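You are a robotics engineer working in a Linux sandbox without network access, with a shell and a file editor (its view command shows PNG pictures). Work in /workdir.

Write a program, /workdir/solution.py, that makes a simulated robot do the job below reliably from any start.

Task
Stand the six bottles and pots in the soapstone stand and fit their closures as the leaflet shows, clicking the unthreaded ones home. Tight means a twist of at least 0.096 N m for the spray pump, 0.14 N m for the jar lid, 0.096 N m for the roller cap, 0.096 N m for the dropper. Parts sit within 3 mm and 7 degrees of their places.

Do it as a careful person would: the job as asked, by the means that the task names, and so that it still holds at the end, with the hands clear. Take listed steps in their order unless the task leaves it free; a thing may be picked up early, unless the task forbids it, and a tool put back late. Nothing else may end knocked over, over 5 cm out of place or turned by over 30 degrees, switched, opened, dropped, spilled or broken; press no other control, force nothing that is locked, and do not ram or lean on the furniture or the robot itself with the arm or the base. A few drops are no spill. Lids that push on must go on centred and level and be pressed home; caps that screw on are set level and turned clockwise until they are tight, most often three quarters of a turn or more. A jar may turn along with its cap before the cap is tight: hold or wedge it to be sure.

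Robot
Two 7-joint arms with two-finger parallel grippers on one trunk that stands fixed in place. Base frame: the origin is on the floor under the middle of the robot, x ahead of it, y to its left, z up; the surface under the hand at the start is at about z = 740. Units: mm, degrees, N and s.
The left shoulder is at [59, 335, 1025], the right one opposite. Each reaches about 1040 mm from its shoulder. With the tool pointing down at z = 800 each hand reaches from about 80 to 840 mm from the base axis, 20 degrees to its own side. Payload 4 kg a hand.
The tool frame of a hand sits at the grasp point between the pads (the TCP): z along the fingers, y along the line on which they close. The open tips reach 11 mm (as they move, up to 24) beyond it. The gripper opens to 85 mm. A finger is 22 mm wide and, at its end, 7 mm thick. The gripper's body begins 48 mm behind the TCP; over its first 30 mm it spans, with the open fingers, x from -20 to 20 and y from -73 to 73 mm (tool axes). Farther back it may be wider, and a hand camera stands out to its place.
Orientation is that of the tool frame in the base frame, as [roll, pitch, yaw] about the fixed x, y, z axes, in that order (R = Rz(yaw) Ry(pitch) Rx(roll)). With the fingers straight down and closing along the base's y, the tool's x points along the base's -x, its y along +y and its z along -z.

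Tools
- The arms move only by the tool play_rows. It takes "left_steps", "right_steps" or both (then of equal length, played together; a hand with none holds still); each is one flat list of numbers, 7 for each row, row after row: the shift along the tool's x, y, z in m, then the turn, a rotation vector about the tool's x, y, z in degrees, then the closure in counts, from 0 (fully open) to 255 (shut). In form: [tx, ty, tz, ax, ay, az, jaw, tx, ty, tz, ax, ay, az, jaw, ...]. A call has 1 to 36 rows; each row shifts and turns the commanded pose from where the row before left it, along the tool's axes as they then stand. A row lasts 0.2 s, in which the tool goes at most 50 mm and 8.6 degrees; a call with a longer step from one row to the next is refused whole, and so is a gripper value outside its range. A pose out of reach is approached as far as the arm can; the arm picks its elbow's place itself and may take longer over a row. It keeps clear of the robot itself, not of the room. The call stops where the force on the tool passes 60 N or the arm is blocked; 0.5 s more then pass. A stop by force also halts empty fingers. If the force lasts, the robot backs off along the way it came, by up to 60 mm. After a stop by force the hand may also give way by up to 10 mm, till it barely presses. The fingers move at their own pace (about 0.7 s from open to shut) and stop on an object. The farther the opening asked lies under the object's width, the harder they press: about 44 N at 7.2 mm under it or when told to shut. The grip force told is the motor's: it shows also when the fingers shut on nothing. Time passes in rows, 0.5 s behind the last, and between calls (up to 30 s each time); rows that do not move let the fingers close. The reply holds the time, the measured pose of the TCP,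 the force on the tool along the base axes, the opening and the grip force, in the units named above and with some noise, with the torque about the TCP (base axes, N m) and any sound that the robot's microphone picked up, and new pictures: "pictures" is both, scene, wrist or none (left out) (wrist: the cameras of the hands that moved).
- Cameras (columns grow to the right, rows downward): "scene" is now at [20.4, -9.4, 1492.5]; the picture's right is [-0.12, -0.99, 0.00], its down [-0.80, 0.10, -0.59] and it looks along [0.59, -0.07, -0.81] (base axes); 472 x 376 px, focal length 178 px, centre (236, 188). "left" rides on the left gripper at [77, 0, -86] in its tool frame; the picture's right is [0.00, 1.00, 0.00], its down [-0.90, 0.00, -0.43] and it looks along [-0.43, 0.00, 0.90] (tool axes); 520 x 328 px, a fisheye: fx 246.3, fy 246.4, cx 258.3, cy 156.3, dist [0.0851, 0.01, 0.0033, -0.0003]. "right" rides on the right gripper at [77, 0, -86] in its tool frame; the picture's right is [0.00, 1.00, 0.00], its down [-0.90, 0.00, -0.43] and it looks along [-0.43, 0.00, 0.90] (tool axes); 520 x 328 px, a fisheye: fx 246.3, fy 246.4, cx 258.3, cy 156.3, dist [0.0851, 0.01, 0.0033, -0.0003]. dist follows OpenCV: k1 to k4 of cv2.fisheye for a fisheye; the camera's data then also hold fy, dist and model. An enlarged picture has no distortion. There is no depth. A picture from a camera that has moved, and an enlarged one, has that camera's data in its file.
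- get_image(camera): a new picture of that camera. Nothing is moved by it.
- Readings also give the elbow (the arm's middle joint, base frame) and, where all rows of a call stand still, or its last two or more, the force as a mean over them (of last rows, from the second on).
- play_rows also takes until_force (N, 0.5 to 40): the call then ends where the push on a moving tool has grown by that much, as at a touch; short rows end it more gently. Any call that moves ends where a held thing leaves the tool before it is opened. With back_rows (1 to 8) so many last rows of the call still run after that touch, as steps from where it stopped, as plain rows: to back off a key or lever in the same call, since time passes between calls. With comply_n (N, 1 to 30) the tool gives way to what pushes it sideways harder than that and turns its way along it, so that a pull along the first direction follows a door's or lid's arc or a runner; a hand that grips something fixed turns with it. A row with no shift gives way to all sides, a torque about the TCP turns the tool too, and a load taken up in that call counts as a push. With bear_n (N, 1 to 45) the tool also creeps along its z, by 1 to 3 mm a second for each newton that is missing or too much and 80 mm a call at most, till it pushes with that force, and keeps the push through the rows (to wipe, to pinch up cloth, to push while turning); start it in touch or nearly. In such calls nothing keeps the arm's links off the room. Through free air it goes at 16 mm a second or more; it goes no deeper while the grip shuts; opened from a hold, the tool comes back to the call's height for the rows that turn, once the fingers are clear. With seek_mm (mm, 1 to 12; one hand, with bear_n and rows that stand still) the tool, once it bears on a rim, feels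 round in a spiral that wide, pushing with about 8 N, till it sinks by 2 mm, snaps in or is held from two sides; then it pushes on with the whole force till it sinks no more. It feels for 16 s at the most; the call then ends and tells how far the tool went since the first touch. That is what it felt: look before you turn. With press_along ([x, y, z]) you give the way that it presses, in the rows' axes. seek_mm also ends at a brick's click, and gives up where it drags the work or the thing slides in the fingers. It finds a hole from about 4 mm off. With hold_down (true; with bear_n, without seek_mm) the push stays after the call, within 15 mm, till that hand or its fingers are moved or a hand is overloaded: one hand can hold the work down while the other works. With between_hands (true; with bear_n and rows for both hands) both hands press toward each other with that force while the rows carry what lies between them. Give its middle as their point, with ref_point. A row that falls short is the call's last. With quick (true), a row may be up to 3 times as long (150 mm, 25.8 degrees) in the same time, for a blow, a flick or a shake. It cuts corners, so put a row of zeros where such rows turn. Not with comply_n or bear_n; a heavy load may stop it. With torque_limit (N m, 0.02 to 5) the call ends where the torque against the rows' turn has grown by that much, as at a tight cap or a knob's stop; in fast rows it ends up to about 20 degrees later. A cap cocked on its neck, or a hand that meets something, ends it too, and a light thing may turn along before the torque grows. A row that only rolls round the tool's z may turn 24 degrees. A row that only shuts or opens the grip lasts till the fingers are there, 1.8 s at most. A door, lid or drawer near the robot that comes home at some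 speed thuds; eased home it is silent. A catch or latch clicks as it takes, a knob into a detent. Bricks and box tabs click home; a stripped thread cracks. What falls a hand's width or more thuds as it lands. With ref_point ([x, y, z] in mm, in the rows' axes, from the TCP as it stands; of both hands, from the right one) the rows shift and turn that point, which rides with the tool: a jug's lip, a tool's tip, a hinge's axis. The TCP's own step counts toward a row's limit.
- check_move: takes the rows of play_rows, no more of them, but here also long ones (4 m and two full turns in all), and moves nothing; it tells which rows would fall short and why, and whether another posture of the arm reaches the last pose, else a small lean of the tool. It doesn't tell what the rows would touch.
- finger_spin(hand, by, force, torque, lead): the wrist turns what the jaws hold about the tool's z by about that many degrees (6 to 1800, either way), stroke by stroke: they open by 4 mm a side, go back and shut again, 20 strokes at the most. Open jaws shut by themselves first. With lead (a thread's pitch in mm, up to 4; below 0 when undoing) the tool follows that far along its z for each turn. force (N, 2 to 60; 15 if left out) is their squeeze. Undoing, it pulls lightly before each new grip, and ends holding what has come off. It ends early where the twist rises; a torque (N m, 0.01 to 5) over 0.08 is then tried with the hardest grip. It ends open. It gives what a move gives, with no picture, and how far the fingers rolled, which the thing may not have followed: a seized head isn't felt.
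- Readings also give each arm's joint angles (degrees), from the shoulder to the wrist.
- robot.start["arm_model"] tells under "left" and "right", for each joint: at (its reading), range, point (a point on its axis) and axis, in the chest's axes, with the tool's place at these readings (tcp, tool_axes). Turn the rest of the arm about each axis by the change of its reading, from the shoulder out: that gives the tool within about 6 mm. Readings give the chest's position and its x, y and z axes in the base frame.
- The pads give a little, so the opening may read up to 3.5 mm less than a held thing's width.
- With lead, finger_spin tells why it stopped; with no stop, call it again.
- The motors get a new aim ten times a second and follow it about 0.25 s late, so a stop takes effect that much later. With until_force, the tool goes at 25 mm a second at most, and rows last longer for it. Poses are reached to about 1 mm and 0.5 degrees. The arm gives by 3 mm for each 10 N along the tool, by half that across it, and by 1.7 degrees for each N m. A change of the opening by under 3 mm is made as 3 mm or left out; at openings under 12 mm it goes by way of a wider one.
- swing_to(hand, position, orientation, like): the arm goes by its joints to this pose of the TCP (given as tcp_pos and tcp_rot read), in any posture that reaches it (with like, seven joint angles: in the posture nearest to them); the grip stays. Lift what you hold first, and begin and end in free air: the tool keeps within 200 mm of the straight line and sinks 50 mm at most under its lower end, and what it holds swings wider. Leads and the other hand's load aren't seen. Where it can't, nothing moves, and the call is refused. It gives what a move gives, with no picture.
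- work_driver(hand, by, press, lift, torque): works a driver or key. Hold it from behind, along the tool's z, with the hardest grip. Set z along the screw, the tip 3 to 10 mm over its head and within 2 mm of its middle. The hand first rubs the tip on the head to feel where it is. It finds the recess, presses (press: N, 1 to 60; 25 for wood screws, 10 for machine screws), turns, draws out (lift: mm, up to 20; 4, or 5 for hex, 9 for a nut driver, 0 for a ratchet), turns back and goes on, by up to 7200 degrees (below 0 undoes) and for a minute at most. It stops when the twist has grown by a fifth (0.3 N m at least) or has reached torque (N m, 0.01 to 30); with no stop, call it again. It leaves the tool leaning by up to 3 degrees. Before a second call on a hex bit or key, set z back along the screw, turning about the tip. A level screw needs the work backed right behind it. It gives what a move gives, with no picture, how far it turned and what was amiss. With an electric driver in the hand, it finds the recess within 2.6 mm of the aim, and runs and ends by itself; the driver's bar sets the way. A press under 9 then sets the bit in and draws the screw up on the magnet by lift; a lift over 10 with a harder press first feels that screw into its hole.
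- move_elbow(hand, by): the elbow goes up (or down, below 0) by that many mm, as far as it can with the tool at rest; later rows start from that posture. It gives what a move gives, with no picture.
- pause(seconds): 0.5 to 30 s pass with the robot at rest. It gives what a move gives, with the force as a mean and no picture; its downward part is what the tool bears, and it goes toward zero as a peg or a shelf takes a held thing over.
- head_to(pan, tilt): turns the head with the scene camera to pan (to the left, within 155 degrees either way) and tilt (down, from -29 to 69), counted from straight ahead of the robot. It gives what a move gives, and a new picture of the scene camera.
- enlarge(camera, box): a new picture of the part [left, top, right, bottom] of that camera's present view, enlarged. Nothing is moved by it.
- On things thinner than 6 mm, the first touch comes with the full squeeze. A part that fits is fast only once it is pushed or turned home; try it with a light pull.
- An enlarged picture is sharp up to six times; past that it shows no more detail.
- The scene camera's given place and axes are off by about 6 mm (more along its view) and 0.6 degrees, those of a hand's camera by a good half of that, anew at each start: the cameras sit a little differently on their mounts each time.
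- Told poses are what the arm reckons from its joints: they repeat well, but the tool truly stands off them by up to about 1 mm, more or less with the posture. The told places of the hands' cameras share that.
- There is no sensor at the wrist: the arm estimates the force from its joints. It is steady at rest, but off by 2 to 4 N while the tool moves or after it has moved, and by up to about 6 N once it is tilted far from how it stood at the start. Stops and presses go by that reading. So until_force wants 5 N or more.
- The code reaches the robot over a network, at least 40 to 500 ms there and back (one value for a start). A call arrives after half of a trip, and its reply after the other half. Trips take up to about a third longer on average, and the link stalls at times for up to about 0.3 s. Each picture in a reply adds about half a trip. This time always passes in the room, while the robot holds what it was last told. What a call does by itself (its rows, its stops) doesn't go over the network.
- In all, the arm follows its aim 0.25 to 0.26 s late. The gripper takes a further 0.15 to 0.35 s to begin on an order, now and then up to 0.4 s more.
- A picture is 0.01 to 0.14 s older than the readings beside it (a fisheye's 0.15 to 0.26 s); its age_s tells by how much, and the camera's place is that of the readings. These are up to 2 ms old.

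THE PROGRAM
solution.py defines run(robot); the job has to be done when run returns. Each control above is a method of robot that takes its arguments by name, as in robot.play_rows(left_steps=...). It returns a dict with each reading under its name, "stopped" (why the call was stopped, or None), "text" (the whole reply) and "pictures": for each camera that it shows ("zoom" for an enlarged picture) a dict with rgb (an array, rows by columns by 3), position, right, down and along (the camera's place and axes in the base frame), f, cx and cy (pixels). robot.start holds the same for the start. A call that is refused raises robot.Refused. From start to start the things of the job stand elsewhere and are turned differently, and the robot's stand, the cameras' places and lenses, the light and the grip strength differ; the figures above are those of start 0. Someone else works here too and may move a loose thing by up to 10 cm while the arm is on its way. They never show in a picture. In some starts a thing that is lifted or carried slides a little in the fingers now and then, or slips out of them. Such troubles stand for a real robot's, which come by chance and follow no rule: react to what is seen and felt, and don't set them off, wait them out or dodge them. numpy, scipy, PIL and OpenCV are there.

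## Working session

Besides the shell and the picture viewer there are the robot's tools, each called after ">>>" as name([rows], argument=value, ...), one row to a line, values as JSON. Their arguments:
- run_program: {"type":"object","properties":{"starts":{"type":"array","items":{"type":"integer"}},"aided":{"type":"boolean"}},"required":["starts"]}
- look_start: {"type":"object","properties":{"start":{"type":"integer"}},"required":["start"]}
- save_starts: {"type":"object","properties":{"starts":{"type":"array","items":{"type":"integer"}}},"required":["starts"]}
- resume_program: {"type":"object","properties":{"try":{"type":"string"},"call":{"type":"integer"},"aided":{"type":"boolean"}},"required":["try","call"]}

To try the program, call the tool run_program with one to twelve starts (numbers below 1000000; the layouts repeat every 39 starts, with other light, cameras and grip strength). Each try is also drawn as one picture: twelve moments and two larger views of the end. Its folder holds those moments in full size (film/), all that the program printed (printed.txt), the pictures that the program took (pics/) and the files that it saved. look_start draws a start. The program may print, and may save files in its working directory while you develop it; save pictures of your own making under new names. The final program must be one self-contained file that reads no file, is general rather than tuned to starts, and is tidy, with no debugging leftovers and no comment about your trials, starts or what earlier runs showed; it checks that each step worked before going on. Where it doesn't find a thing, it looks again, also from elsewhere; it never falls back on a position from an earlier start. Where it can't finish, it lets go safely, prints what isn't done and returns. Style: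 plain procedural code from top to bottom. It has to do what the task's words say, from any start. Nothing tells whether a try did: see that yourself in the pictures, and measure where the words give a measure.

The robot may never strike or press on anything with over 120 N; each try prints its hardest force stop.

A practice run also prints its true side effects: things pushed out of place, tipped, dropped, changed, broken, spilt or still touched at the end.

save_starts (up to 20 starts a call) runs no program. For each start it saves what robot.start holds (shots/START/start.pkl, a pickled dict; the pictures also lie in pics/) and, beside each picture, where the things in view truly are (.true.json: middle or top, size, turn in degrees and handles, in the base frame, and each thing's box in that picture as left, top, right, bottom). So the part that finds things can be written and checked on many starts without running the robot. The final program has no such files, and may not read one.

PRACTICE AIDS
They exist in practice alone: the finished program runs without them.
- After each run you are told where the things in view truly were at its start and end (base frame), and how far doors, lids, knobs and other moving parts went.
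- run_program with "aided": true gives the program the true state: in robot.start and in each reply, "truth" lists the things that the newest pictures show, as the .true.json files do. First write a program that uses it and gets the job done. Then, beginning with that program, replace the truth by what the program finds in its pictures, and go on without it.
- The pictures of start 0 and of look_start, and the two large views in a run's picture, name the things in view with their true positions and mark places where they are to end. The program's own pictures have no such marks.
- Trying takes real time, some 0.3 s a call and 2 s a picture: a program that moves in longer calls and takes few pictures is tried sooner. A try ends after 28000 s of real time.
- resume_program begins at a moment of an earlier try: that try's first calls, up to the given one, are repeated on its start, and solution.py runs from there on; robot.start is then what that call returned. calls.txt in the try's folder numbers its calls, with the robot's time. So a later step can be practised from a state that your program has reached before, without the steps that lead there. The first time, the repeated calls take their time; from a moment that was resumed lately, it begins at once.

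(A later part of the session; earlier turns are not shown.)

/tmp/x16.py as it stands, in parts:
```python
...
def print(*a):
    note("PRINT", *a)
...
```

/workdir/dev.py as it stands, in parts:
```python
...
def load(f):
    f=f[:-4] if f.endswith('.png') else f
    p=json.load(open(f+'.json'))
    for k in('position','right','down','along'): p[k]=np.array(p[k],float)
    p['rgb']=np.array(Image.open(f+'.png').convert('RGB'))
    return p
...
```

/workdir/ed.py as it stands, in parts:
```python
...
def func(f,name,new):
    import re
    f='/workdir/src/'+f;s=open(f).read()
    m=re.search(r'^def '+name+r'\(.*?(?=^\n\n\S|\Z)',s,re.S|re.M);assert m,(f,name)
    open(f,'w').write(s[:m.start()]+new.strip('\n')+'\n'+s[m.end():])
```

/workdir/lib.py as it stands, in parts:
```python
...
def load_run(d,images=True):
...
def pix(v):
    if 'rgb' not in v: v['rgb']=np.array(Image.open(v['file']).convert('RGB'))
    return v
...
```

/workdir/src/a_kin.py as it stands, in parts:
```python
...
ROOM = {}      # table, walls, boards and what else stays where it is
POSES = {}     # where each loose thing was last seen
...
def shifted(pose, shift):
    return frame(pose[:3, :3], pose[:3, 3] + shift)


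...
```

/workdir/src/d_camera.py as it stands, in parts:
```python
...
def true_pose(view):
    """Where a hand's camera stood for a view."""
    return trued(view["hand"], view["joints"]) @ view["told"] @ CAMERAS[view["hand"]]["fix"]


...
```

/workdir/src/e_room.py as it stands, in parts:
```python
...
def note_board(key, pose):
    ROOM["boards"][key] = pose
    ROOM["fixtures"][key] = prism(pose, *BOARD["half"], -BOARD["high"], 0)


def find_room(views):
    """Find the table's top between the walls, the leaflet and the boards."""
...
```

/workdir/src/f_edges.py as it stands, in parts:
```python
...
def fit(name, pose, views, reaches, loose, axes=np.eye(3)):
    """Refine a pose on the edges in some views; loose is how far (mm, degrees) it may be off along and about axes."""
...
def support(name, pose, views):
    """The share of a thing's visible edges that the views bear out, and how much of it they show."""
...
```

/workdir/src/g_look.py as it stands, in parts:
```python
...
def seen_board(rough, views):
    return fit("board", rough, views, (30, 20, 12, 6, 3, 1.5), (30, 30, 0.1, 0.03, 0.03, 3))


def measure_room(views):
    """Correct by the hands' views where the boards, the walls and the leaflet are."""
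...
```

```bash
cd /workdir && ls runs/042_start1038; sed -n 215,440p runs/042_start1038/notes.txt | cut -c1-190 | grep -v "  press\|  spin\|arrive\|  stack" | head -130
```

```text
calls.txt
checks.pkl
film
film.png
log.pkl
notes.txt
pics
printed.txt
setbacks.txt
solution.py
trace.txt
850 1418s v229 CHECKPOINT begin roller cap
862 1434s v233 inspect roller cap 0.25 <[516.9 391.  762. ] t89.9> (0.25 0.25)
862 1434s v233 plan roller cap None l c5.0 w24 pl13 pick15 put55 tipz11
866 1446s v234 last look roller cap -0.44 [0. 0. 0.] [0. 0. 0.]
866 1446s v234 SETBACK roller cap the roller cap is not where it was
866 1446s v234 PRINT Setback: the roller cap is not where it was.
877 1463s v237 stand 0.85 <[571.9  -1.6 763.4] t0.0> <[572.   -1.3 763.4] t0.0>
925 1501s v261 board (0.88 4.67) (0.87 4.67) [ 0.01  0.18 -0.03] [ 0.01 -0.01 -0.01]
925 1501s v261 review drops roller cap
925 1501s v261 CHECKPOINT begin roller cap
937 1527s v265 inspect roller cap 0.25 <[581.5 325.1 762. ] t90.0> (0.25 0.25)
937 1527s v265 plan roller cap None l c4.7 w24 pl13 pick30 put40 tipz10
941 1564s v266 last look roller cap 0.20 [-0.03 -0.31  0.16] [-0.11  0.03 -0.  ]
943 1568s v266 grip roller cap 23.60 23.50 17.00 (-0.90 0.90 0.20)
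946 1570s v267 hold roller cap 0.43 0.43 [ 0.13 -0.02 -0.44] [0.02 0.1  0.03] 23.50
949 1577s v267 REFUSED [  6.4  36.5   2.4 110.9 -61.9   1.3   2.8] [ 19.29  33.6    3.5  121.16 -80.95 -26.5   40.11] (left)
954 1584s v268 hold roller cap 0.17 0.17 [ 0.23 -0.4   0.02] [-0.06 -0.05 -0.11] 23.50
956 1588s v268 put down 12.74 [-0.6   0.08  0.73]
971 1607s v272 inspect roller cap 0.20 <[592.7 327.9 750.3] t0.0> (0.20 0.20)
971 1607s v272 plan roller cap l c1.0 w24 pl13 pick0 put0 tipz5 None
975 1613s v273 last look roller cap 0.18 [ 0.42 -0.4  -0.  ] [ 0.02 -0.    0.  ]
977 1618s v273 grip roller cap 23.60 24.00 16.90 (-3.20 -0.10 0.30)
980 1620s v274 hold roller cap 0.35 0.35 [ 0.21 -0.17 -0.47] [-0.02 -0.09 -0.  ] 24.00
986 1629s v275 hold roller cap 0.36 0.36 [ 0.27 -0.25 -0.65] [-0.    0.06  0.  ] 24.00
986 1629s v275 seat roller cap (0.84 0.38) [0.35 0.34 0.  ] [ 0.01 -0.01  0.03]
988 1636s v275 down [ 0.71 -0.66  6.73] [-0.9 -0.4  0.1] 24.00 False
988 1636s v275 CHECKPOINT down roller cap
999 1648s v278 seated roller cap 0.26 (0.17 5.74 0.42) 
999 1648s v278 upright roller cap left 0.00 120 [36. 50.  0. 56. -0. 74. 14.]
1018 1753s v278 screwed roller cap 724.00 2
1031 1771s v281 seated roller cap 0.25 (0.11 -0.50 0.42) 
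1031 1771s v281 CHECKPOINT begin dropper
1045 1793s v285 inspect dropper 0.48 <[ 686.6 -443.1  766.1] t93.2> (0.48 0.48)
1045 1793s v285 plan dropper r c9.1 w25 pl13 pick63 put30 tipz53 None
1052 1810s v286 last look dropper 0.41 [ 0.14 -0.15 -0.12] [-0.06  0.09  0.  ]
1054 1814s v286 grip dropper 24.80 24.70 16.60 (0.50 1.30 -0.20)
1057 1816s v287 hold dropper 0.44 0.44 [-0.27  0.11  0.27] [-0.7  -0.15  0.4 ] 24.70
1065 1838s v288 hold dropper 0.47 0.47 [-0.26  0.01  0.26] [-0.69 -0.09  0.4 ] 24.70
1065 1838s v288 seat dropper (0.76 0.74) [ 0.77 -0.18 -0.03] [-0.02 -0.   -0.01]
1069 1844s v289 hold dropper 0.45 0.45 [-0.21 -0.1   0.24] [-0.11  0.04  0.06] 24.70
1069 1844s v289 seat dropper (0.79 0.65) [-0.13 -0.06 -0.01] [-0.01  0.01 -0.  ]
1070 1849s v289 down [-0.37  0.64  6.24] [-0.9 -2.2  0.1] 24.70 False
1070 1849s v289 CHECKPOINT down dropper
1083 1863s v292 seated dropper 0.47 (0.06 5.84 0.31) 
1083 1863s v292 upright dropper right 0.00 120 [ 35.  37.  -0.  85.   0.  58. -46.]
1102 1968s v292 screwed dropper 724.00 2
1117 1984s v295 seated dropper 0.52 (0.16 0.07 0.28) 
1117 1984s v295 CHECKPOINT begin inner disc
1139 2023s v299 inspect inner disc 0.77 <[728.2 252.6 751.1] t0.0> (0.77 0.77)
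1139 2023s v299 plan inner disc l c5.5 w12 pl13 pick0 put0 tipz6 None
1143 2029s v300 last look inner disc 0.56 [-0.39 -0.23  0.08] [ 0.   -0.02 -0.  ]
1145 2034s v300 grip inner disc 11.60 12.00 44.10 (-1.20 -0.90 3.40)
1148 2036s v301 hold inner disc 0.44 0.44 [ 0.07 -0.48 -0.11] [-0.05 -0.29 -0.  ] 12.00
1152 2041s v302 hold inner disc 0.52 0.52 [-0.1  -0.64 -0.18] [-0.06 -0.09 -0.  ] 12.00
1152 2041s v302 seat inner disc (0.57 0.39) [ 0.39  0.34 -0.01] [-0.02  0.01  0.04]
1154 2046s v302 down [-0.11  0.34  0.6 ] [-2.9  0.9  1.8] 12.00 False
1154 2046s v302 CHECKPOINT down inner disc
1165 2059s v302 pressed [-0.02  0.12 -1.1 ] [-1.5 -0.7  6.1] 12.00 False
1177 2076s v305 seated inner disc 0.81 (0.48 0.19 0.56) 
1177 2076s v305 upright inner disc left 0.00 0 [ 28.  60.   0.  40.  -0.  79. -58.]
1203 2115s v308 seated inner disc 0.81 (0.66 0.46 0.49) 
1203 2115s v308 CHECKPOINT begin jar lid
1215 2132s v312 inspect jar lid 0.53 <[702.3 130.8 745.9] t12.1> (0.53 0.53)
1215 2132s v312 plan jar lid l c2.1 w50 pl13 pick12 put0 tipz2 None
1223 2150s v313 last look jar lid 0.61 [ 0.17 -0.5   0.12] [-0.02  0.06  0.01]
1225 2155s v313 grip jar lid 50.00 49.70 16.60 (-2.60 -0.40 1.90)
1228 2157s v314 hold jar lid 0.61 0.61 [-0.14 -0.41  0.05] [ 0.18 -0.52  0.  ] 49.70
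1233 2165s v315 hold jar lid 0.62 0.62 [-0.14  0.02 -0.17] [ 0.13 -0.61  0.  ] 49.70
1233 2165s v315 seat jar lid (0.79 0.27) [ 0.37  0.77 -0.  ] [-0.01  0.    0.01]
1235 2171s v315 down [-0.29 -0.89  5.79] [-2.3  2.5  1.9] 49.70 False
1235 2171s v315 CHECKPOINT down jar lid
1246 2184s v318 seated jar lid 0.55 (0.32 4.98 0.97) 
1246 2184s v318 upright jar lid left 0.00 50 [28. 61.  0. 41. -0. 78. 42.]
1271 2296s v318 screwed jar lid 454.00 2
1284 2313s v321 seated jar lid 0.59 (0.03 -0.09 0.75) 
1284 2313s v321 CHECKPOINT begin kohl stick
1297 2335s v325 inspect kohl stick 0.61 <[ 681.8 -302.6  759.6] t93.7> (0.60 0.61)
1297 2335s v325 plan kohl stick None r c3.3 w14 pl13 pick4 put0 tipz35
1301 2343s v326 last look kohl stick 0.54 [-0.24 -0.2   0.01] [-0.   -0.01 -0.  ]
1303 2348s v326 grip kohl stick 14.40 14.90 43.50 (0.20 -0.30 -0.70)
1306 2350s v327 hold kohl stick 0.48 0.48 [0.25 0.01 0.18] [0.   0.3  0.23] 14.90
1309 2353s v328 hold kohl stick 0.46 0.46 [ 0.15 -0.51  0.05] [0.   0.22 0.32] 14.90
1311 2357s v328 put down 12.41 [0.04 0.47 0.41]
1325 2374s v332 inspect kohl stick 0.54 <[ 596.9 -334.3  759.2] t93.0> (0.54 0.54)
1325 2374s v332 plan kohl stick l c10.7 w14 pl13 pick53 put40 tipz33 None
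1331 2391s v333 last look kohl stick 0.57 [ 0.32 -0.21  0.02] [ 0.1   0.01 -0.  ]
1333 2395s v333 grip kohl stick 14.40 13.90 43.50 (-2.60 2.30 1.70)
1336 2398s v334 hold kohl stick 0.50 0.50 [ 0.24 -0.21  0.32] [-0.1  -0.13  0.08] 13.90
1343 2417s v335 hold kohl stick 0.38 0.38 [-0.04 -0.29  0.07] [-0.13 -0.13  0.11] 13.90
1343 2417s v335 seat kohl stick (0.56 0.74) [-0.22  0.66 -0.04] [0.01 0.   0.02]
1347 2421s v336 hold kohl stick 0.40 0.40 [-0.02 -0.33 -0.1 ] [-0.12  0.08  0.1 ] 13.90
1347 2421s v336 seat kohl stick (0.54 0.70) [ 0.26  0.29 -0.03] [-0. -0. -0.]
1348 2426s v336 down [ 0.63 -0.41  1.32] [-2.6  0.2  0.9] 13.90 False
1348 2426s v336 CHECKPOINT down kohl stick
1350 2429s v336    heard: snap
1351 2430s v336 pressed [ 0.59 -0.53 -0.08] [-2.  -1.   4.5] 13.90 True
1365 2451s v339 seated kohl stick 0.48 (0.07 -0.05 1.01) 
1365 2451s v339 CHECKPOINT begin sifter
1379 2475s v343 inspect sifter 0.65 <[ 487.2 -461.1  745.4] t24.1> (0.41 0.65)
1379 2475s v343 plan sifter None r c3.7 w34 pl13 pick14 put10 tipz4
1383 2484s v344 last look sifter 0.65 [ 0.19  0.2  -0.25] [ 0.  0. -0.]
1385 2488s v344 grip sifter 34.00 33.10 17.20 (0.30 -1.20 1.90)
1388 2490s v345 hold sifter 0.52 0.52 [-0.47 -0.01  0.3 ] [0.   0.22 0.  ] 33.10
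1393 2498s v346 hold sifter 0.59 0.59 [-0.64 -0.32  0.12] [0.   0.21 0.  ] 33.10
1396 2503s v346 put down 21.82 [ 0.46 -0.52  9.81]
1411 2522s v350 inspect sifter 0.67 <[ 462.2 -404.9  748.4] t40.3> (-0.30 0.67)
1411 2522s v350 plan sifter None r c4.9 w34 pl13 pick13 put30 tipz8
1415 2530s v351 last look sifter 0.63 [ 0.18 -0.42 -0.27] [-0.    0.03 -0.  ]
1417 2535s v351 grip sifter 34.00 33.60 17.00 (0.50 0.90 0.30)
1420 2537s v352 hold sifter 0.59 0.59 [-0.63 -0.31  0.57] [-0.02  0.42 -0.01] 33.60
1426 2547s v353 hold sifter 0.59 0.59 [-0.56 -0.04  0.76] [-0.    0.38 -0.  ] 33.60
1428 2550s v353 put down 21.08 [-0.22 -0.33  9.07]
1442 2564s v357 inspect sifter 0.68 <[ 461.5 -405.1  747.7] t37.9> (-0.22 0.68)
1442 2564s v357 plan sifter None r c4.2 w34 pl13 pick11 put30 tipz8
1446 2572s v358 last look sifter 0.63 [ 0.27 -0.09 -0.26] [-0.    0.03 -0.  ]
1448 2577s v358 grip sifter 34.00 33.10 17.00 (-1.90 -0.50 1.70)
1451 2579s v359 hold sifter 0.57 0.57 [-0.78 -0.39  0.47] [-0.03  0.44 -0.02] 33.10
1454 2583s v360 hold sifter 0.59 0.59 [-0.35 -0.29  0.57] [-0.02  0.24 -0.01] 33.10
1456 2586s v360 put down 21.44 [-0.7  -0.45  9.42]
1470 2600s v364 inspect sifter 0.63 <[ 461.9 -405.   748.1] t39.0> (-0.08 0.63)
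1470 2600s v364 plan sifter None r c4.4 w34 pl13 pick12 put30 tipz8
1474 2609s v365 last look sifter 0.63 [ 0.29 -0.03 -0.26] [-0.    0.03 -0.  ]
1476 2613s v365 grip sifter 34.00 33.60 21.50 (0.20 -1.50 0.30)
1479 2616s v366 hold sifter 0.61 0.61 [-0.33 -0.48  0.38] [-0.03  0.28 -0.02] 33.60
1482 2625s v367 hold sifter 0.57 0.57 [-0.45  0.25  0.47] [0.02 0.25 0.01] 33.60
1484 2628s v367 put down 21.27 [-0.45 -0.    9.26]
1498 2643s v371 inspect sifter 0.65 <[ 462.2 -404.6  748.1] t39.8> (-0.11 0.65)
1498 2643s v371 plan sifter None r c4.4 w34 pl13 pick13 put30 tipz8
1502 2651s v372 last look sifter 0.62 [ 0.01 -0.22 -0.26] [ 0.    0.03 -0.01]
1504 2656s v372 grip sifter 34.00 33.60 16.70 (0.20 -0.60 0.80)
```

```bash
cd /workdir && cat src/g_look.py; head -12 runs/042_start1038/notes.txt | cut -c1-250; cat dbg.py | head -120
```

```text
# ---- Looking over the table ----

def corners(pose, half):
    return placed(pose, [[x * half[0], y * half[1], 0] for x in (-1, 1) for y in (-1, 1)])


def stand_views(hand):
    """Views of the stand from sides and distances as unlike as the hand can reach."""
    centre = POSES["stand"][:3, 3]
    poses = np.array([viewpoint(hand, centre + turn(UP * yaw) @ [0, aside, 0], distance, yaw, lean)
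                      for yaw in range(0, 360, 30) for lean in (-10, 20, 50)
                      for distance, aside in ((260, 0), (340, 80), (340, -80))])
    prisms = obstacles(hand)
    joints, cost = best_postures(hand, poses, angles(hand), prisms)
    usable = np.nonzero((cost < 3) & (nearest(poses, carried(hand), prisms).min(axis=1) > 16))[0]
    traits = np.c_[poses[:, :3, 0], 1.5 * poses[:, :3, 2], (poses[:, :3, 3] - centre) / 200]
    chosen = list(usable[np.argsort(cost[usable])[:1]])
    while 0 < len(chosen) < min(7, len(usable)):
        novelty = np.linalg.norm(traits[usable, None] - traits[chosen], axis=2).min(axis=1)
        chosen.append(usable[np.argmax(novelty / (3 + cost[usable]))])
    views = []
    for k in sorted(chosen, key=lambda k: joints[k, 6] + joints[k, 4]):
        try:
            travel(hand, poses[k], joints[k])
        except Setback:
            continue
        settle()
        views.append(photograph(hand, corners(POSES["stand"], np.add(STAND["half"], 12))))
    return views


def sight_stand(hand, views):
    """The views that show the stand well, each with its pose before the camera; notes how the camera shows its colour."""
    sightings, shades = [], []
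    for view in views:
        if match_edges("stand", POSES["stand"], view, 2)["seen"] < 0.7:
            continue
        seeds = [(0, 0, 0)] if sightings else itertools.product((0, 180), (0, -18, 18), (0, -18, 18))
        tries = [POSES["stand"] @ frame(turn(UP * spin), [x, y, 0]) for spin, x, y in seeds]
        tries = [fit("stand", pose, [view], (14, 10, 6, 3), (15, 15, 4, 0.5, 0.5, 8)) for pose in tries]
        pose = max(tries, key=lambda guess: support("stand", guess, [view])[0])
        pose = fit("stand", pose, [view], (3, 2, 1.5, 1), (10, 10, 10, 2, 2, 2))
        if support("stand", pose, [view])[0] > 0.6:
            POSES["stand"] = level(pose)
            sightings.append((view, inverse(view["pose"]) @ pose))
            pixels = project(view, placed(pose, [[x, y, 0] for x in (-42, -38, 38, 42) for y in range(-50, 60, 5)]))
            shades.append(sample(view["rgb"], pixels[inside(view, pixels)]))
    if len(sightings) < 4:
        raise Setback(f"the {hand} camera does not see the stand well")
    CAMERAS[hand]["white"] = np.median(tint(np.concatenate(shades)), axis=0)
    return sightings


def calibrate(sightings):
    """Find the cameras' seats on their mounts and the joints' zeros with which all sightings agree on the stand's pose."""
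    rough = shifted(POSES["stand"], UP * (ROOM["top"] + STAND["high"] - POSES["stand"][2, 3]))

    def errors_of(values):
        POSES["stand"] = rough @ frame(turn(UP * values[3]), values[:3])
        errors = [values[2:3] / 0.4]
        for hand, own in zip(HANDS, values[4:].reshape(2, 13)):
            CAMERAS[hand]["fix"], ARMS[hand]["zeros"] = frame(turn(own[3:6]), own[:3]), own[6:].copy()
            errors.append(own / [2.5, 2.5, 5, 0.35, 0.35, 0.35, *[0.05] * 7])
        for view, seen in sightings:
            pose = true_pose(view) @ seen
            errors += [(pose - POSES["stand"])[:3, 3] / [0.2, 0.2, 0.3], turn_between(POSES["stand"], pose) / [0.2, 0.2, 0.07]]
        return np.concatenate(errors)

    errors_of(optimize.least_squares(errors_of, np.zeros(30), loss="soft_l1", f_scale=1.5).x)
    misses = [np.linalg.norm((true_pose(view) @ seen - POSES["stand"])[:2, 3]) for view, seen in sightings]
    note("calibrated", POSES["stand"], *[ARMS[hand]["zeros"] for hand in HANDS], len(misses), np.percentile(misses, [50, 80, 100]))
    if np.percentile(misses, 80) > 2.5:
        errors_of(np.zeros(30))
        raise Setback("the sightings of the stand disagree")


def level(pose):
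    return frame(turn(UP * np.degrees(np.arctan2(pose[1, 0], pose[0, 0]))), pose[:3, 3])


def survey(hand, yaw=0):
    """Overlapping views from above of the hand's half of the table."""
    engage(hand)
    middle = np.mean([pose[:3, 3] for pose in ROOM["boards"].values()], axis=0)
    side = 1 if hand == "left" else -1
    views = []
    for column, y in enumerate(middle[1] + side * np.array([40, 235, 430])):
        for x in (middle[0] + np.array([-290, -150, -10, 110]))[::-1 if column % 2 else 1]:
            target = np.array([x, min(y, ROOM["high"][1] - 150), ROOM["top"]])
            try:
                travel(hand, viewpoint(hand, target, 350, yaw, np.interp(x, [330, 450], [8, 25])))
            except Setback:
                continue
            settle()
            views += [snap(hand, [left, 20, left + 170, 190]) for left in (93, 253)]
    if not views:
        raise Setback(f"the {hand} hand can't look over the table")
    return views


def seen_board(rough, views):
    return fit("board", rough, views, (30, 20, 12, 6, 3, 1.5), (30, 30, 0.1, 0.03, 0.03, 3))


def measure_room(views):
    """Correct by the hands' views where the boards, the walls and the leaflet are."""
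    drift = np.zeros(3)
    for key, rough in ROOM["boards"].items():
        note_board(key, seen_board(rough, views))
        drift[:2] += (ROOM["boards"][key] - rough)[:2, 3] / 2
    for name in ("back wall", "left wall", "window sill"):
        ROOM["fixtures"][name][9:12] += drift
    ROOM.update(low=ROOM["low"] + drift[:2], high=ROOM["high"] + drift[:2])
    foot = fit("leaflet", shifted(ROOM["leaflet"], drift), views, (30, 20, 12, 6, 3, 1.5), (30, 30, 0.1, 0.05, 0.05, 2))
    note_leaflet(foot, 1.2 if support("leaflet", foot, views)[0] > 0.15 else 12)


def look_round(pan):
    """The head camera's views of the table, with the head turned on by some angle."""
    ahead, tilt = NOW["head pan, tilt"]
    whole = make_view(call("head_to", pan=ahead + pan, tilt=tilt)["pictures"]["scene"])
    views = [whole]
    for y in (300, -100, -500):
        pixels = project(whole, ball(np.array([600, y, ROOM["top"]]), 330)[[0, 1, 3, 4]])
        box = np.clip([pixels.min(axis=0), pixels.max(axis=0)], 0, whole["rgb"].shape[1::-1])
        views.append(make_view(call("enlarge", camera="scene", box=box.astype(int).ravel().tolist())["pictures"]["zoom"]))
    return views


def begin(robot):
    """Take in what the robot tells of itself; the room counts as blocked until it has been seen."""
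    LINK["robot"] = robot
    NOW.update(robot.start)
    learn_arms(robot.start)
    learn_cameras(robot.start)
    for shape in PARTS.values():
        prepare_shape(shape)
    ROOM.update(top=TABLE, boards={}, berths={}, fixtures={"trunk": block([-200, -200, 0], [90, 200, 1600]),
                                                           "table": block([150, -2000, 0], [2000, 2000, TABLE + 150]),
                                                           "shelf": block([-500, -2000, SHELF], [2000, 2000, 2500])})
    JAWS.update(left=85, right=85)
    for hand in HANDS:
        note_berth(hand)
147 187s v66 calibrated <[572.   -1.2 763.4] t0.0> [ 0.03  0.   -0.04 -0.02 -0.01 -0.03 -0.  ] [ 0.   -0.06  0.   -0.03  0.02 -0.01 -0.01] 17 [0.16 0.22 0.29]
147 187s v66 missing ()
147 187s v66 CHECKPOINT begin almond oil bottle
159 228s v70 inspect almond oil bottle 0.58 <[ 555.  -235.9  749.8] t0.1> (0.58 0.58)
159 228s v70 label almond oil bottle [0.59  nan 0.   0.  ]
159 228s v70 plan almond oil bottle r c1.0 w32 pl13 pick0 put0 tipz17 None
164 239s v71 last look almond oil bottle 0.50 [ 0.51 -0.06  0.07] [-0.25  0.03 -0.01]
165 242s v71 arrive [0.49 0.01 0.87] [ 0.09 -0.14  0.28]
166 243s v71 grip almond oil bottle 32.00 31.90 17.50 (0.30 0.40 2.30)
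169 245s v72 hold almond oil bottle 0.27 0.27 [-0.16 -0.16 -0.13] [-0.13 -0.11 -0.01] 31.90
175 257s v73 hold almond oil bottle 0.09 0.09 [-0.22 -0.25 -0.2 ] [-0.12 -0.06  0.  ] 31.90
175 257s v73 seat almond oil bottle (0.95 0.25) [ 0.08  0.13 -0.08] [-0.    0.    0.06]


import pickle as _pickle, time as _time, copy as _copy
np.set_printoptions(precision=2, suppress=True, linewidth=170)
DBG = {"n": 0, "views": [], "tag": "", "t0": _time.time()}
_call, _make_view = call, make_view
def call(control, **arguments):
    reply = _call(control, **arguments)
    DBG["n"] += 1
    h = arguments.get("hand") or ("left" if "left_steps" in arguments else "right" if "right_steps" in arguments else None)
    if h:
        extra = " / ".join(l for l in reply["text"].splitlines() if l.split(":")[0].strip() not in LINK["robot"].start and "joints allow" not in l and "mean force" not in l)
        opts = {k: v for k, v in arguments.items() if k in ("bear_n", "until_force", "by")}
        open("trace.txt", "a").write(f"{DBG['n']} {NOW['time_s']:.1f} {control[:4]} {h[0]} {opts or ''} {tool(h)[:3,3].round(1)} F{force_on(h)} w{width(h):.1f}/{JAWS[h]:.0f} g{NOW[h+'_finger_force']} J{angles(h).round()} {("LIKE" + str(np.round(arguments["like"]))) if "like" in arguments and np.abs(angles(h) - arguments["like"]).max() > 6 else ""} {extra[:260]}\n")
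    if "truth" in reply: DBG.setdefault("truth", {}).update({t["name"]: t for t in reply["truth"]} if isinstance(reply["truth"], list) else {})
    for l in reply["text"].splitlines():
        if l.startswith("heard"): note("  ", l)
    return reply
def make_view(picture, hand=None):
    view = _make_view(picture, hand)
    view["n"] = DBG["n"]
    DBG["views"].append(dict({k: v for k, v in view.items() if k != "rgb"}, tag=DBG["tag"], poses=dict(POSES), done=list(DONE), time=NOW["time_s"],
                             joints=angles(hand) if hand else None))
    return view
def dump():
    _pickle.dump({"views": DBG["views"], "ROOM": ROOM, "POSES": POSES, "CAMERAS": CAMERAS, "ARMS": ARMS, "NOW": {k: v for k, v in NOW.items() if k != "pictures"}, "extra": DBG.get("extra")}, open("log.pkl", "wb"))
_Setback_init = Setback.__init__
def _init(self, *a):
    _Setback_init(self, *a)
    open("setbacks.txt", "a").write(f"{DBG['n']} {NOW.get('time_s')} {a}\n")
Setback.__init__ = _init

def _fmt(x):
    if isinstance(x, (float, np.floating)): return f"{x:.2f}"
    if isinstance(x, np.ndarray) and x.shape == (4, 4): return f"<{x[:3,3].round(1)} t{angle_between(x[:3,2],UP):.1f}>"
    if isinstance(x, (list, tuple)): return "(" + " ".join(_fmt(y) for y in x) + ")"
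    return str(x)
def note(*a):
    open("notes.txt", "a").write(f"{DBG['n']} {NOW['time_s']:.0f}s v{len(DBG['views'])} " + " ".join(_fmt(x) for x in a) + "\n")
def extra_text():
    keys = [k for k in NOW if k not in ("text", "pictures")]
    return " / ".join(l for l in NOW["text"].splitlines() if l.split(":")[0].strip() not in keys or l.split(":")[0].strip() not in DBG.setdefault("keys", set(LINK["robot"].start)))[:300]
def describe(p):
    g = p['grip']
    return f"{p['hand'][0]} c{p['cost']:.1f} w{p['size']:.0f} pl{p['play']} pick{lean_of(p['start']@g):.0f} put{lean_of(p['goal']@g):.0f} tipz{(g[:3,3]+g[:3,2]*tip_reach(p['size']))[2]:.0f}"
def checkpoint(label):
    DBG.setdefault("checks", []).append((DBG["n"], label, _copy.deepcopy(dict(ROOM=ROOM, POSES=POSES, CAMERAS=CAMERAS, ARMS=ARMS, HELD=HELD, LAST=LAST, TAKEN=TAKEN, GRIPPED=GRIPPED, JAWS=JAWS, DONE=DONE, FAST=FAST))))
    _pickle.dump(DBG["checks"], open("checks.pkl", "wb"))
    note("CHECKPOINT", label)
def restore(robot, blob):
    import base64
    state = _pickle.loads(base64.b64decode(blob))
    LINK["robot"] = robot
    NOW.update(robot.start)
    for shape in PARTS.values(): prepare_shape(shape)
    for k, v in state.items():
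        globals()[k].update(v) if isinstance(v, dict) else globals()[k].extend(v)
    for k in [k for k in LAST if LAST[k].shape == (3,)]: LAST[k] = frame(np.eye(3), LAST[k])
    for h in HANDS: ARMS[h].setdefault("zeros", np.zeros(7))
```

```bash
cd /workdir && cat lib.py | head -70; cat xlib.py | head -40; python3 - <<'E'
import pickle,glob,numpy as np
np.set_printoptions(precision=1,suppress=True)
for d in sorted(glob.glob('runs/042_*')):
    c=pickle.load(open(d+'/checks.pkl','rb'))
    a,b=c[0][2]['ROOM'],c[-1][2]['ROOM']
    print(d[-4:],[a['boards'][k][:2,3] for k in (0,1)],[ (b['boards'][k]-a['boards'][k])[:2,3] for k in (0,1)], a['low'],a['high'], a['leaflet'][:2,3])
E
```

```text
import glob,pickle,time,sys,json
for _f in sorted(glob.glob('/workdir/src/[a-x]_*.py')): exec(compile(open(_f).read(),_f,'exec'))
from dev import load,truth,tile,ortho
from PIL import Image
np.set_printoptions(precision=2,suppress=True,linewidth=170)
for _s in PARTS.values(): prepare_shape(_s)
def start_of(s):
    st=pickle.load(open(f'/workdir/shots/{s%39}/start.pkl','rb'));NOW.update(st);learn_arms(st);learn_cameras(st)
    ROOM.clear();ROOM.update(top=740.,fixtures={},boards={});POSES.clear();HELD.clear()
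    return st
def load_run(d,images=True):
    d='/workdir/runs/'+d
    L=pickle.load(open(d+'/log.pkl','rb'))
    for k,g in (('ROOM',ROOM),('POSES',POSES),('CAMERAS',CAMERAS),('ARMS',ARMS),('NOW',NOW)): g.clear();g.update(L[k])
    F=sorted([f for f in glob.glob(d+'/pics/*.png') if '/000_' not in f],key=lambda f:int(f.split('/')[-1].split('_')[0]))
    if len(F)!=len(L['views']): print('COUNT',len(F),len(L['views']))
    for v,f in zip(L['views'],F):
        v['file']=f
        if images: v['rgb']=np.array(Image.open(v['file']).convert('RGB'))
    return L
def pix(v):
    if 'rgb' not in v: v['rgb']=np.array(Image.open(v['file']).convert('RGB'))
    return v
def draw(v,name,pose,col=(255,0,0),im=None,k=1,reach=1.2,show_found=False):
    im=cv2.resize(v['rgb'],None,fx=k,fy=k,interpolation=cv2.INTER_CUBIC) if im is None else im
    m=match_edges(name,pose,v,reach)
    for p,n,o,s in zip(m['pixels'],m['normals'],m['offsets'],m['strength']):
        if show_found and s>6: cv2.circle(im,tuple(((p+o*n)*k-.5).round().astype(int).tolist()),0,(0,255,0),-1)
        cv2.circle(im,tuple((p*k-.5).round().astype(int).tolist()),0 if k<2 else 1,col,-1)
    return im
def survey_of(d):
    L=load_run(d);V=[v for v in L['views'] if v['tag']=='survey']
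    for h in HANDS:
        W=[v for v in L['views'] if v['hand']==h and v['tag'] in('cal','survey')]
        for v in W: v['pose']=v['told']@CAMERAS[h]['fix']
        calibrate(h,W)
    for k,b in ROOM['boards'].items():
        b=fit('board',b,V,(20,12,6,3,1.5),(30,30,2,.2,.2,3));ROOM['boards'][k]=b;ROOM['fixtures'][k]=prism(b,*BOARD['half'],-10,0)
    return L,V
def crop(v,name,pose,size=150,col=(255,0,0),r=None,**kw):
    c=placed(pose,UP*PARTS[name]['height']/2);r=r or np.hypot(PARTS[name]['height']/2,PARTS[name]['radius']*1.3)*1.15+2
    p=project(v,c);h=r*v['f']/np.linalg.norm(c-v['pose'][:3,3]);k=size/(2*h)
    M=np.array([[k,0,-(p[0]-h)*k+.5*k-.5],[0,k,-(p[1]-h)*k+.5*k-.5]]);im=cv2.warpAffine(v['rgb'],M,(size,size),flags=cv2.INTER_CUBIC)
    im=(255*(im/255.)**.8).astype('u1')
    if col is not None:
      m=match_edges(name,pose,v,1.2)
      for q in m['pixels']:
        x,y=((q-p+h)*k-.5).round().astype(int)
        if 0<=x<size and 0<=y<size: im[y,x]=col
    return im
def err(name,pose,T):
    if name not in T: return None
    t=T[name];c=placed(pose,UP*PARTS[name]['height']/2)
    return np.r_[c-t['centre'],angle_between(pose[:3,2],UP)-t['tilt']]

def note(*a): pass
def state(d,label,k=0):
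    L=load_run(d,False);C=[c for c in pickle.load(open(f'/workdir/runs/{d}/checks.pkl','rb')) if c[1]==label or c[0]==label][k]
    for key,v in C[2].items():
        g=globals()[key];g.clear();g.extend(v) if isinstance(v,list) else g.update(v)
    for k in [k for k in LAST if LAST[k].shape==(3,)]: LAST[k]=frame(np.eye(3),LAST[k])
    for h in HANDS: ARMS[h].setdefault('zeros',np.zeros(7))
    return L
def plot(c,r=110,size=330):
    im=np.full((size,size,3),255,'u1');k=size/2/r
    P=lambda p:(np.array([c[1]-p[...,1],c[0]-p[...,0]]).T*k+size/2).round().astype(np.int32)
    for n,rows in [(n,[row]) for n,row in ROOM['fixtures'].items() if n in(0,1,'leaflet')]+[(n,part_prisms(n,p)) for n,p in POSES.items()]:
        for row in rows:
            ring=ring_points([(0,row[12],row[15])])[0][0]*[1,row[13]/row[12],0]
            pts=np.r_[ring+UP*row[14],ring-UP*row[14]]@row[:9].reshape(3,3).T+row[9:12]

import time, pickle
CAM = np.array([77., 0, -86])
JAW = {"left": 0, "right": 0}
def note(r):
    NOW.update({k: v for k, v in r.items() if k != "pictures"})
    return r
def tool_pose(h):
    return frame(Rotation.from_euler("xyz", NOW[h + "_tcp_rot"], degrees=True).as_matrix(), NOW[h + "_tcp_pos"])
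def rows_along(poses, jaw, step=45, ang=8):
    rows = []
    for a, b in zip(poses[:-1], poses[1:]):
        tw = turn_between(a, b); sh = b[:3, 3] - a[:3, 3]
        n = int(max(1, np.ceil(np.linalg.norm(sh) / step), np.ceil(np.linalg.norm(tw) / ang)))
        for i in range(n):
            rows.append([*((a[:3, :3] @ turn(tw * i / n)).T @ sh / n / 1000), *(tw / n), jaw])
    return rows
def play(robot, h, rows, **kw):
    for i in range(0, len(rows), 36):
        r = note(robot.play_rows(**{h + "_steps": [float(x) for row in rows[i:i + 36] for x in row]}, **kw))
        if r["stopped"]: print("stopped", r["stopped"]); break
    return r
def line(robot, h, goal, step=45, ang=8, **kw):
    return play(robot, h, rows_along([tool_pose(h), goal], JAW[h], step, ang), **kw)
def jaws(robot, h, c, n=1):
    JAW[h] = c
    return play(robot, h, [[0, 0, 0, 0, 0, 0, c]] * n)
def jmove(robot, h, goal):
    q0 = np.array(NOW[h + "_joint angles"])
    q1, room = postures(h, [goal])
    if room[0] < 1: print("unreachable", goal[:3, 3], q1); return None
    n = int(np.abs(q1[0] - q0).max() / 6) + 2
    qs = np.linspace(q0, q1[0], n)
    _, _, tcp, R = forward(h, qs)
    poses = [frame(r, p) for r, p in zip(R, tcp)]
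    poses[0] = tool_pose(h); poses[-1] = goal
    return play(robot, h, rows_along(poses, JAW[h]))
def view_pose(target, dist, yaw, lean, off=0):
    R = hand_down(yaw, lean)
    along = R @ turn([0, off, 0]) @ np.array([-0.4297, 0, 0.903])
1029 [array([613.2, 188. ]), array([ 613.1, -412. ])] [array([0., 0.]), array([0., 0.])] [ 167.2 -830. ] [971.2 482. ] [ 785.3 -112.8]
1030 [array([ 612.9, -411.3]), array([612.8, 188.7])] [array([0., 0.]), array([0., 0.])] [ 170.9 -829.3] [974.9 482.7] [ 785.1 -112.4]
1031 [array([612.4, 188.5]), array([ 613.4, -411.7])] [array([0., 0.]), array([0., 0.])] [ 174.9 -831.6] [974.9 472.4] [ 784.9 -111.9]
1032 [array([662.3, 188. ]), array([ 662.3, -411.9])] [array([0., 0.]), array([-3.4,  0.7])] [ 218.3 -824. ] [1018.3  476. ] [834.9 -59.1]
1033 [array([612.4, 188.9]), array([ 613.3, -411.2])] [array([0., 0.]), array([0., 0.])] [ 164.9 -829.2] [972.9 478.8] [790.8 -97. ]
1034 [array([666.4, 234.6]), array([ 663. , -361.3])] [array([0., 0.]), array([0., 0.])] [ 222.7 -763.4] [1018.7  524.6] [834.9 -61.4]
1035 [array([ 663. , -361.1]), array([661.5, 251.4])] [array([0., 0.]), array([0., 0.])] [ 214.2 -782.8] [1026.2  529.2] [840.1 -68.5]
1036 [array([612.6, 188.8]), array([ 638. , -411.2])] [array([0., 0.]), array([-24.3,   0. ])] [ 171.3 -835.2] [999.3 492.8] [ 784.6 -106.6]
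1037 [array([ 662.9, -311.3]), array([662.7, 288.5])] [array([0., 0.]), array([0., 0.])] [ 216.8 -733.4] [1020.8  574.6] [834.9 -11.9]
1038 [array([ 643.3, -311.8]), array([613.2, 288.3])] [array([-30.2,  -0.1]), array([0., 0.])] [ 162.2 -749.8] [998.2 594.2] [784.8 -11.9]
1039 [array([613. , 188.3]), array([ 612.9, -411.9])] [array([0., 0.]), array([0., 0.])] [ 166.9 -831.8] [974.9 484.2] [ 784.4 -110.5]
1040 [array([612.8, 187.6]), array([ 613.2, -412.3])] [array([0., 0.]), array([0., 0.])] [ 153.  -840.3] [981.  479.7] [ 783.5 -124.2]
```

```bash
cd /workdir && cat src/f_edges.py | sed -n 95,163p; cat par.sh; nproc; ls -d runs/0[234]* | sed 's/_start.*//' | sort | uniq -c | awk '$1>=6'
```

```text
    at = np.arange(len(pixels)), merit.argmax(axis=1)
    bend = np.minimum(before[at] - 2 * middle[at] + after[at], -1e-6)
    return places[at[1]] + np.clip(0.25 * (before[at] - after[at]) / bend, -0.5, 0.5), middle[at] * (merit[at] > 0)


def match_edges(name, pose, view, reach):
    """Pair the visible edges of a thing with edges in a view, searching reach mm to either side."""
    eye = view["pose"][:3, 3]
    edges = outline(name, placed(inverse(pose), eye))
    points = placed(pose, edges["points"])
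    pixels = project(view, points)
    scale = view["f"] / max(np.linalg.norm(points.mean(axis=0) - eye), 1)
    keep = inside(view, pixels, 3)
    if name in PARTS:
        keep &= prism_distance(points, np.array(part_prisms("stand", POSES["stand"])))[0] > -1
        keep &= ~blocked(points, eye - points, ROOM["fixtures"]["leaflet"][None], -1.5)
    keep[keep] = ~blocked(points[keep], eye - points[keep], screens(view, name))
    seen = edges["weights"][keep].sum() / edges["weights"].sum()
    edges = {key: column[keep] for key, column in edges.items()}
    points, pixels = points[keep], pixels[keep]
    normals = unit(project(view, points + edges["tangents"] @ pose[:3, :3].T) - pixels)[:, ::-1] * [1, -1]
    outward = project(view, points + edges["outward"] @ pose[:3, :3].T) - pixels
    normals *= np.sign((normals * outward).sum(axis=1) + 1e-9)[:, None]
    polarity = {"stand": np.array([1, 0, -0.7]), "board": np.array([0, 0, -1.5]),
                "leaflet": np.array([0.3, -0.7, -1])}.get(name)
    offsets, strength = edge_search(view, pixels, normals, max(reach * scale, 2), polarity)
    return dict(edges, world=points, pixels=pixels, normals=normals, offsets=offsets, strength=strength,
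                scale=scale, seen=seen)


def fit(name, pose, views, reaches, loose, axes=np.eye(3)):
    """Refine a pose on the edges in some views; loose is how far (mm, degrees) it may be off along and about axes."""
    prior = pose
    middle = PARTS[name]["middle"] if name in PARTS else np.zeros(3)
    stiffness = np.kron(np.eye(2), axes) / np.square(loose) @ np.kron(np.eye(2), axes).T
    for reach in reaches:
        centre = placed(pose, middle)
        rows, errors, weights, noise = [np.zeros((0, 6))], [[]], [[]], [[]]
        for view in views:
            match = match_edges(name, pose, view, reach)
            local = placed(inverse(view["pose"]), match["world"])
            lean = (match["normals"] * local[:, :2]).sum(axis=1) / local[:, 2]
            push = np.c_[match["normals"], -lean] @ view["pose"][:3, :3].T
            rows.append(np.c_[push, np.radians(np.cross(match["world"] - centre, push))])
            errors.append(match["offsets"] * local[:, 2] / view["f"])
            blur = np.hypot(0.2, 0.5 / match["scale"])
            weights.append(match["weights"] * np.clip((match["strength"] - 3) / 12, 0, 1) / blur ** 2 / 12)
            noise.append(np.full(len(local), blur))
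        rows, errors, weights, noise = (np.concatenate(column) for column in (rows, errors, weights, noise))
        strayed = np.r_[centre - placed(prior, middle), pose[:3, :3] @ turn_between(prior, pose)]
        step = np.zeros(6)
        for share in (0.6, 0.4, 0.25, 0.15):
            trust = weights / (1 + ((errors - rows @ step) / np.maximum(noise, share * reach)) ** 2) ** 2
            step = np.linalg.solve(rows.T * trust @ rows + stiffness, rows.T * trust @ errors - stiffness @ strayed)
        rotation = turn(step[3:]) @ pose[:3, :3]
        pose = frame(rotation, centre + step[:3] - rotation @ middle)
    return pose


def support(name, pose, views):
    """The share of a thing's visible edges that the views bear out, and how much of it they show."""
    found = total = seen = 0.0
    for view in views:
        match = match_edges(name, pose, view, 1.2)
        near = np.exp(-(match["offsets"] / np.hypot(0.9, 0.6 * match["scale"])) ** 2)
        found += (match["weights"] * near * np.clip((match["strength"] - 4) / 8, 0, 1)).sum()
        total += match["weights"].sum()
        seen += match["seen"]
    return found / max(total, 1), seen
#!/bin/bash
# par.sh script args... : split args over two processes
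export OMP_NUM_THREADS=1 OPENBLAS_NUM_THREADS=1; s=$1; shift; a=("$@"); h=$(( (${#a[@]}+1)/2 ))
python3 $s "${a[@]:0:$h}" > /tmp/o1 2>&1 & python3 $s "${a[@]:$h}" > /tmp/o2 2>&1; wait; cat /tmp/o1 /tmp/o2
2
     12 runs/021
     12 runs/024
     12 runs/026
     12 runs/027
     12 runs/030
     12 runs/031
     12 runs/034
     12 runs/042
```

```bash
cd /workdir && cat ed.py; cat > t120.py <<'E'
from lib import *
def best_fit(name, rough, views, loose, steps):
    poses=[fit(name, shifted(rough,[x,y,0]), views, reaches, loose) for x,y,reaches in steps]
    return max(poses,key=lambda p:support(name,p,views)[0])
for d in sys.argv[1:]:
    L=load_run(d,False)
    C=pickle.load(open(f'runs/{d}/checks.pkl','rb'))[0]
    for key,v in C[2].items():
        g=globals()[key];g.clear();g.extend(v) if isinstance(v,list) else g.update(v)
    stand=POSES['stand'];POSES.clear();POSES['stand']=stand
    head=[pix(v) for v in L['views'][:4]]
    V=[pix(v) for v in L['views'] if v['hand'] and v['n']<=C[0] and len(v['poses'])==1]
    V=[v for v in V if v['rgb'].shape[0]==v['rgb'].shape[1]]
    for v in V: v['pose']=true_pose(v)
    find_room(head)
    t=time.time();out=[];drift=np.zeros(3)
    for k,r in list(ROOM['boards'].items()):
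        a=seen_board(r,V)
        b=best_fit('board',r,V,(30,30,.1,.03,.03,3),[(x,y,(20,12,6,3,1.5)) for x,y in ((0,0),(-22,-22),(22,22),(-22,22),(22,-22))])
        out.append(f"r{r[:2,3].round()} {a[:2,3].round()} {support('board',a,V)[0]:.2f} {b[:2,3].round()} {support('board',b,V)[0]:.2f}")
        note_board(k,b);drift[:2]+=(b-r)[:2,3]/2
    r=shifted(ROOM['leaflet'],drift)
    a=fit("leaflet", r, V, (30, 20, 12, 6, 3, 1.5), (30, 30, 0.1, 0.05, 0.05, 2))
    b=best_fit('leaflet',r,V,(30, 30, 0.1, 0.05, 0.05, 2),[(x,y,(20,12,6,3,1.5)) for x,y in ((0,0),(-22,-22),(22,22),(-22,22),(22,-22))])
    mid=np.mean([p[:2,3] for p in ROOM['boards'].values()],0)
    print(d[-4:],len(V),*out,f"| L r{(r[:2,3]-mid).round()} {(a[:2,3]-mid).round()} {support('leaflet',a,V)[0]:.2f} {(b[:2,3]-mid).round()} {support('leaflet',b,V)[0]:.2f} {time.time()-t:.0f}s",flush=True)
E
./par.sh t120.py $(cd runs; ls -d 042_*)
```

```text
def sub(f,a,b):
    f='/workdir/src/'+f if not f.startswith('/') else f
    s=open(f).read();assert s.count(a)==1,(f,a[:60],s.count(a));open(f,'w').write(s.replace(a,b))
def func(f,name,new):
    import re
    f='/workdir/src/'+f;s=open(f).read()
    m=re.search(r'^def '+name+r'\(.*?(?=^\n\n\S|\Z)',s,re.S|re.M);assert m,(f,name)
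    open(f,'w').write(s[:m.start()]+new.strip('\n')+'\n'+s[m.end():])
1029 62 r[624. 192.] [613. 188.] 0.85 [613. 188.] 0.85 r[ 628. -412.] [ 613. -412.] 0.83 [ 613. -412.] 0.83 | L r[162.  -4.] [172.  -1.] 0.41 [172.  -1.] 0.41 28s
1030 62 r[ 616. -396.] [ 613. -411.] 0.91 [ 613. -411.] 0.91 r[612. 216.] [613. 189.] 0.80 [591. 189.] 0.41 | L r[166.  -8.] [183.  -1.] 0.43 [183.  -1.] 0.43 27s
1031 62 r[620. 180.] [612. 188.] 0.84 [612. 188.] 0.84 r[ 624. -420.] [ 613. -412.] 0.86 [ 613. -412.] 0.86 | L r[166.  -4.] [172.  -0.] 0.42 [172.  -0.] 0.42 28s
1032 60 r[676. 192.] [662. 188.] 0.86 [662. 188.] 0.86 r[ 676. -408.] [ 662. -412.] 0.90 [ 662. -412.] 0.90 | L r[164.  52.] [173.  53.] 0.41 [173.  53.] 0.41 26s
1033 62 r[612. 184.] [612. 189.] 0.76 [612. 189.] 0.76 r[ 612. -420.] [ 613. -411.] 0.89 [ 613. -411.] 0.89 | L r[168.  14.] [179.  14.] 0.30 [179.  14.] 0.30 29s
1034 62 r[664. 228.] [666. 235.] 0.88 [666. 235.] 0.88 r[ 652. -364.] [ 663. -361.] 0.90 [ 663. -361.] 0.90 | L r[158.  -6.] [172.   2.] 0.35 [172.   2.] 0.35 25s
1035 62 r[ 676. -352.] [ 663. -361.] 0.82 [ 663. -361.] 0.83 r[676. 272.] [661. 251.] 0.80 [661. 251.] 0.80 | L r[172. -22.] [179. -14.] 0.33 [179. -14.] 0.33 29s
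1036 62 r[628. 196.] [613. 189.] 0.86 [613. 189.] 0.86 r[ 648. -420.] [ 638. -411.] 0.46 [ 614. -411.] 0.80 | L r[166.   6.] [172.   5.] 0.37 [172.   5.] 0.37 27s
1037 62 r[ 672. -328.] [ 663. -311.] 0.89 [ 663. -311.] 0.89 r[668. 276.] [663. 289.] 0.86 [663. 289.] 0.86 | L r[166.  -4.] [172.  -1.] 0.35 [172.  -1.] 0.35 27s
1038 62 r[ 644. -316.] [ 643. -312.] 0.52 [ 643. -312.] 0.52 r[632. 296.] [613. 288.] 0.80 [613. 288.] 0.80 | L r[170.  -4.] [159.  -0.] 0.38 [159.  -0.] 0.38 25s
1039 62 r[620. 188.] [613. 188.] 0.82 [613. 188.] 0.82 r[ 624. -412.] [ 613. -412.] 0.88 [ 613. -412.] 0.88 | L r[166.  -2.] [173.   1.] 0.31 [173.   1.] 0.31 26s
1040 62 r[620. 200.] [613. 188.] 0.91 [613. 188.] 0.91 r[ 636. -408.] [ 613. -412.] 0.87 [ 613. -412.] 0.87 | L r[164. -16.] [171. -12.] 0.39 [171. -12.] 0.39 26s
```

```bash
cd /workdir && cat > e116.py <<'E'
from ed import *
func('g_look.py','seen_board','''
def seen_board(rough, views):
    """A board's pose near a rough one; if some of its edges aren't borne out, it is tried further along each side."""
    loose = (30, 30, 0.1, 0.03, 0.03, 3)
    poses = [fit("board", rough, views, (30, 20, 12, 6, 3, 1.5), loose)]
    if support("board", poses[0], views)[0] < 0.7:
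        poses += [fit("board", shifted(poses[0], step * poses[0][:3, axis]), views, (9, 5, 3, 1.5), loose)
                  for axis in (0, 1) for step in (-42, -28, -14, 14, 28, 42)]
    return max(poses, key=lambda pose: support("board", pose, views)[0])
''')
E
python3 e116.py; cat > t120.py <<'E'
from lib import *
for d in sys.argv[1:]:
  try:
    L=load_run(d,False)
    C=pickle.load(open(f'runs/{d}/checks.pkl','rb'))[0]
    for key,v in C[2].items():
        g=globals()[key];g.clear();g.extend(v) if isinstance(v,list) else g.update(v)
    stand=POSES['stand'];POSES.clear();POSES['stand']=stand
    old=[b[:2,3].round() for b in ROOM['boards'].values()]
    head=[pix(v) for v in L['views'][:4]]
    V=[pix(v) for v in L['views'] if v['hand'] and v['n']<=C[0] and len(v['poses'])==1]
    V=[v for v in V if v['rgb'].shape[0]==v['rgb'].shape[1]]
    for v in V: v['pose']=true_pose(v)
    find_room(head)
    t=time.time();out=[];R=dict(ROOM['boards']);r=ROOM['leaflet']
    measure_room(V)
    for k,b in ROOM['boards'].items(): out.append(f"r{(R[k]-b)[:2,3].round()} {b[:2,3].round()} {support('board',b,V)[0]:.2f}")
    mid=np.mean([p[:2,3] for p in ROOM['boards'].values()],0);a=ROOM['leaflet']
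    print(d,len(V),*out,f"| L r{(r[:2,3]-mid).round()} {(a[:2,3]-mid).round()} {support('leaflet',a,V)[0]:.2f} {time.time()-t:.0f}s",flush=True)
  except Exception as e: print(d,repr(e))
E
./par.sh t120.py 042_start1036 042_start1038 $(cd runs; ls -d 030_* 031_* 027_*)
```

```text
042_start1036 62 r[15.  7.] [613. 189.] 0.86 r[34. -9.] [ 614. -411.] 0.81 | L r[191.   5.] [172.   5.] 0.37 19s
042_start1038 62 r[31. -4.] [ 613. -312.] 0.90 r[19.  8.] [613. 288.] 0.80 | L r[195.  -2.] [174.  -0.] 0.38 17s
COUNT 0 554
027_start102 KeyError('file')
COUNT 0 874
027_start116 KeyError('file')
COUNT 0 759
027_start79 KeyError('file')
COUNT 0 307
027_start84 KeyError('file')
COUNT 0 318
027_start85 KeyError('file')
COUNT 0 313
027_start87 KeyError('file')
COUNT 0 376
027_start89 KeyError('file')
COUNT 0 307
027_start91 KeyError('file')
COUNT 0 769
027_start92 KeyError('file')
COUNT 0 312
027_start94 KeyError('file')
COUNT 0 349
027_start95 KeyError('file')
COUNT 0 2468
027_start96 KeyError('file')
COUNT 0 468
030_start155 KeyError('file')
COUNT 0 356
030_start40 KeyError('file')
COUNT 0 287
030_start41 KeyError('file')
COUNT 0 313
030_start44 KeyError('file')
COUNT 0 308
030_start47 KeyError('file')
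COUNT 0 280
030_start53 KeyError('file')
COUNT 0 883
030_start57 KeyError('file')
COUNT 0 321
030_start60 KeyError('file')
COUNT 0 402
030_start66 KeyError('file')
COUNT 0 364
030_start69 KeyError('file')
COUNT 0 355
030_start72 KeyError('file')
COUNT 0 313
030_start78 KeyError('file')
COUNT 0 347
031_start118 KeyError('file')
COUNT 0 404
031_start135 KeyError('file')
COUNT 0 370
031_start194 KeyError('file')
COUNT 0 293
031_start51 KeyError('file')
COUNT 0 291
031_start54 KeyError('file')
COUNT 0 290
031_start58 KeyError('file')
COUNT 0 310
031_start62 KeyError('file')
COUNT 0 369
031_start64 KeyError('file')
COUNT 0 316
031_start67 KeyError('file')
COUNT 0 321
031_start71 KeyError('file')
COUNT 0 322
031_start73 KeyError('file')
COUNT 0 300
031_start75 KeyError('file')
```

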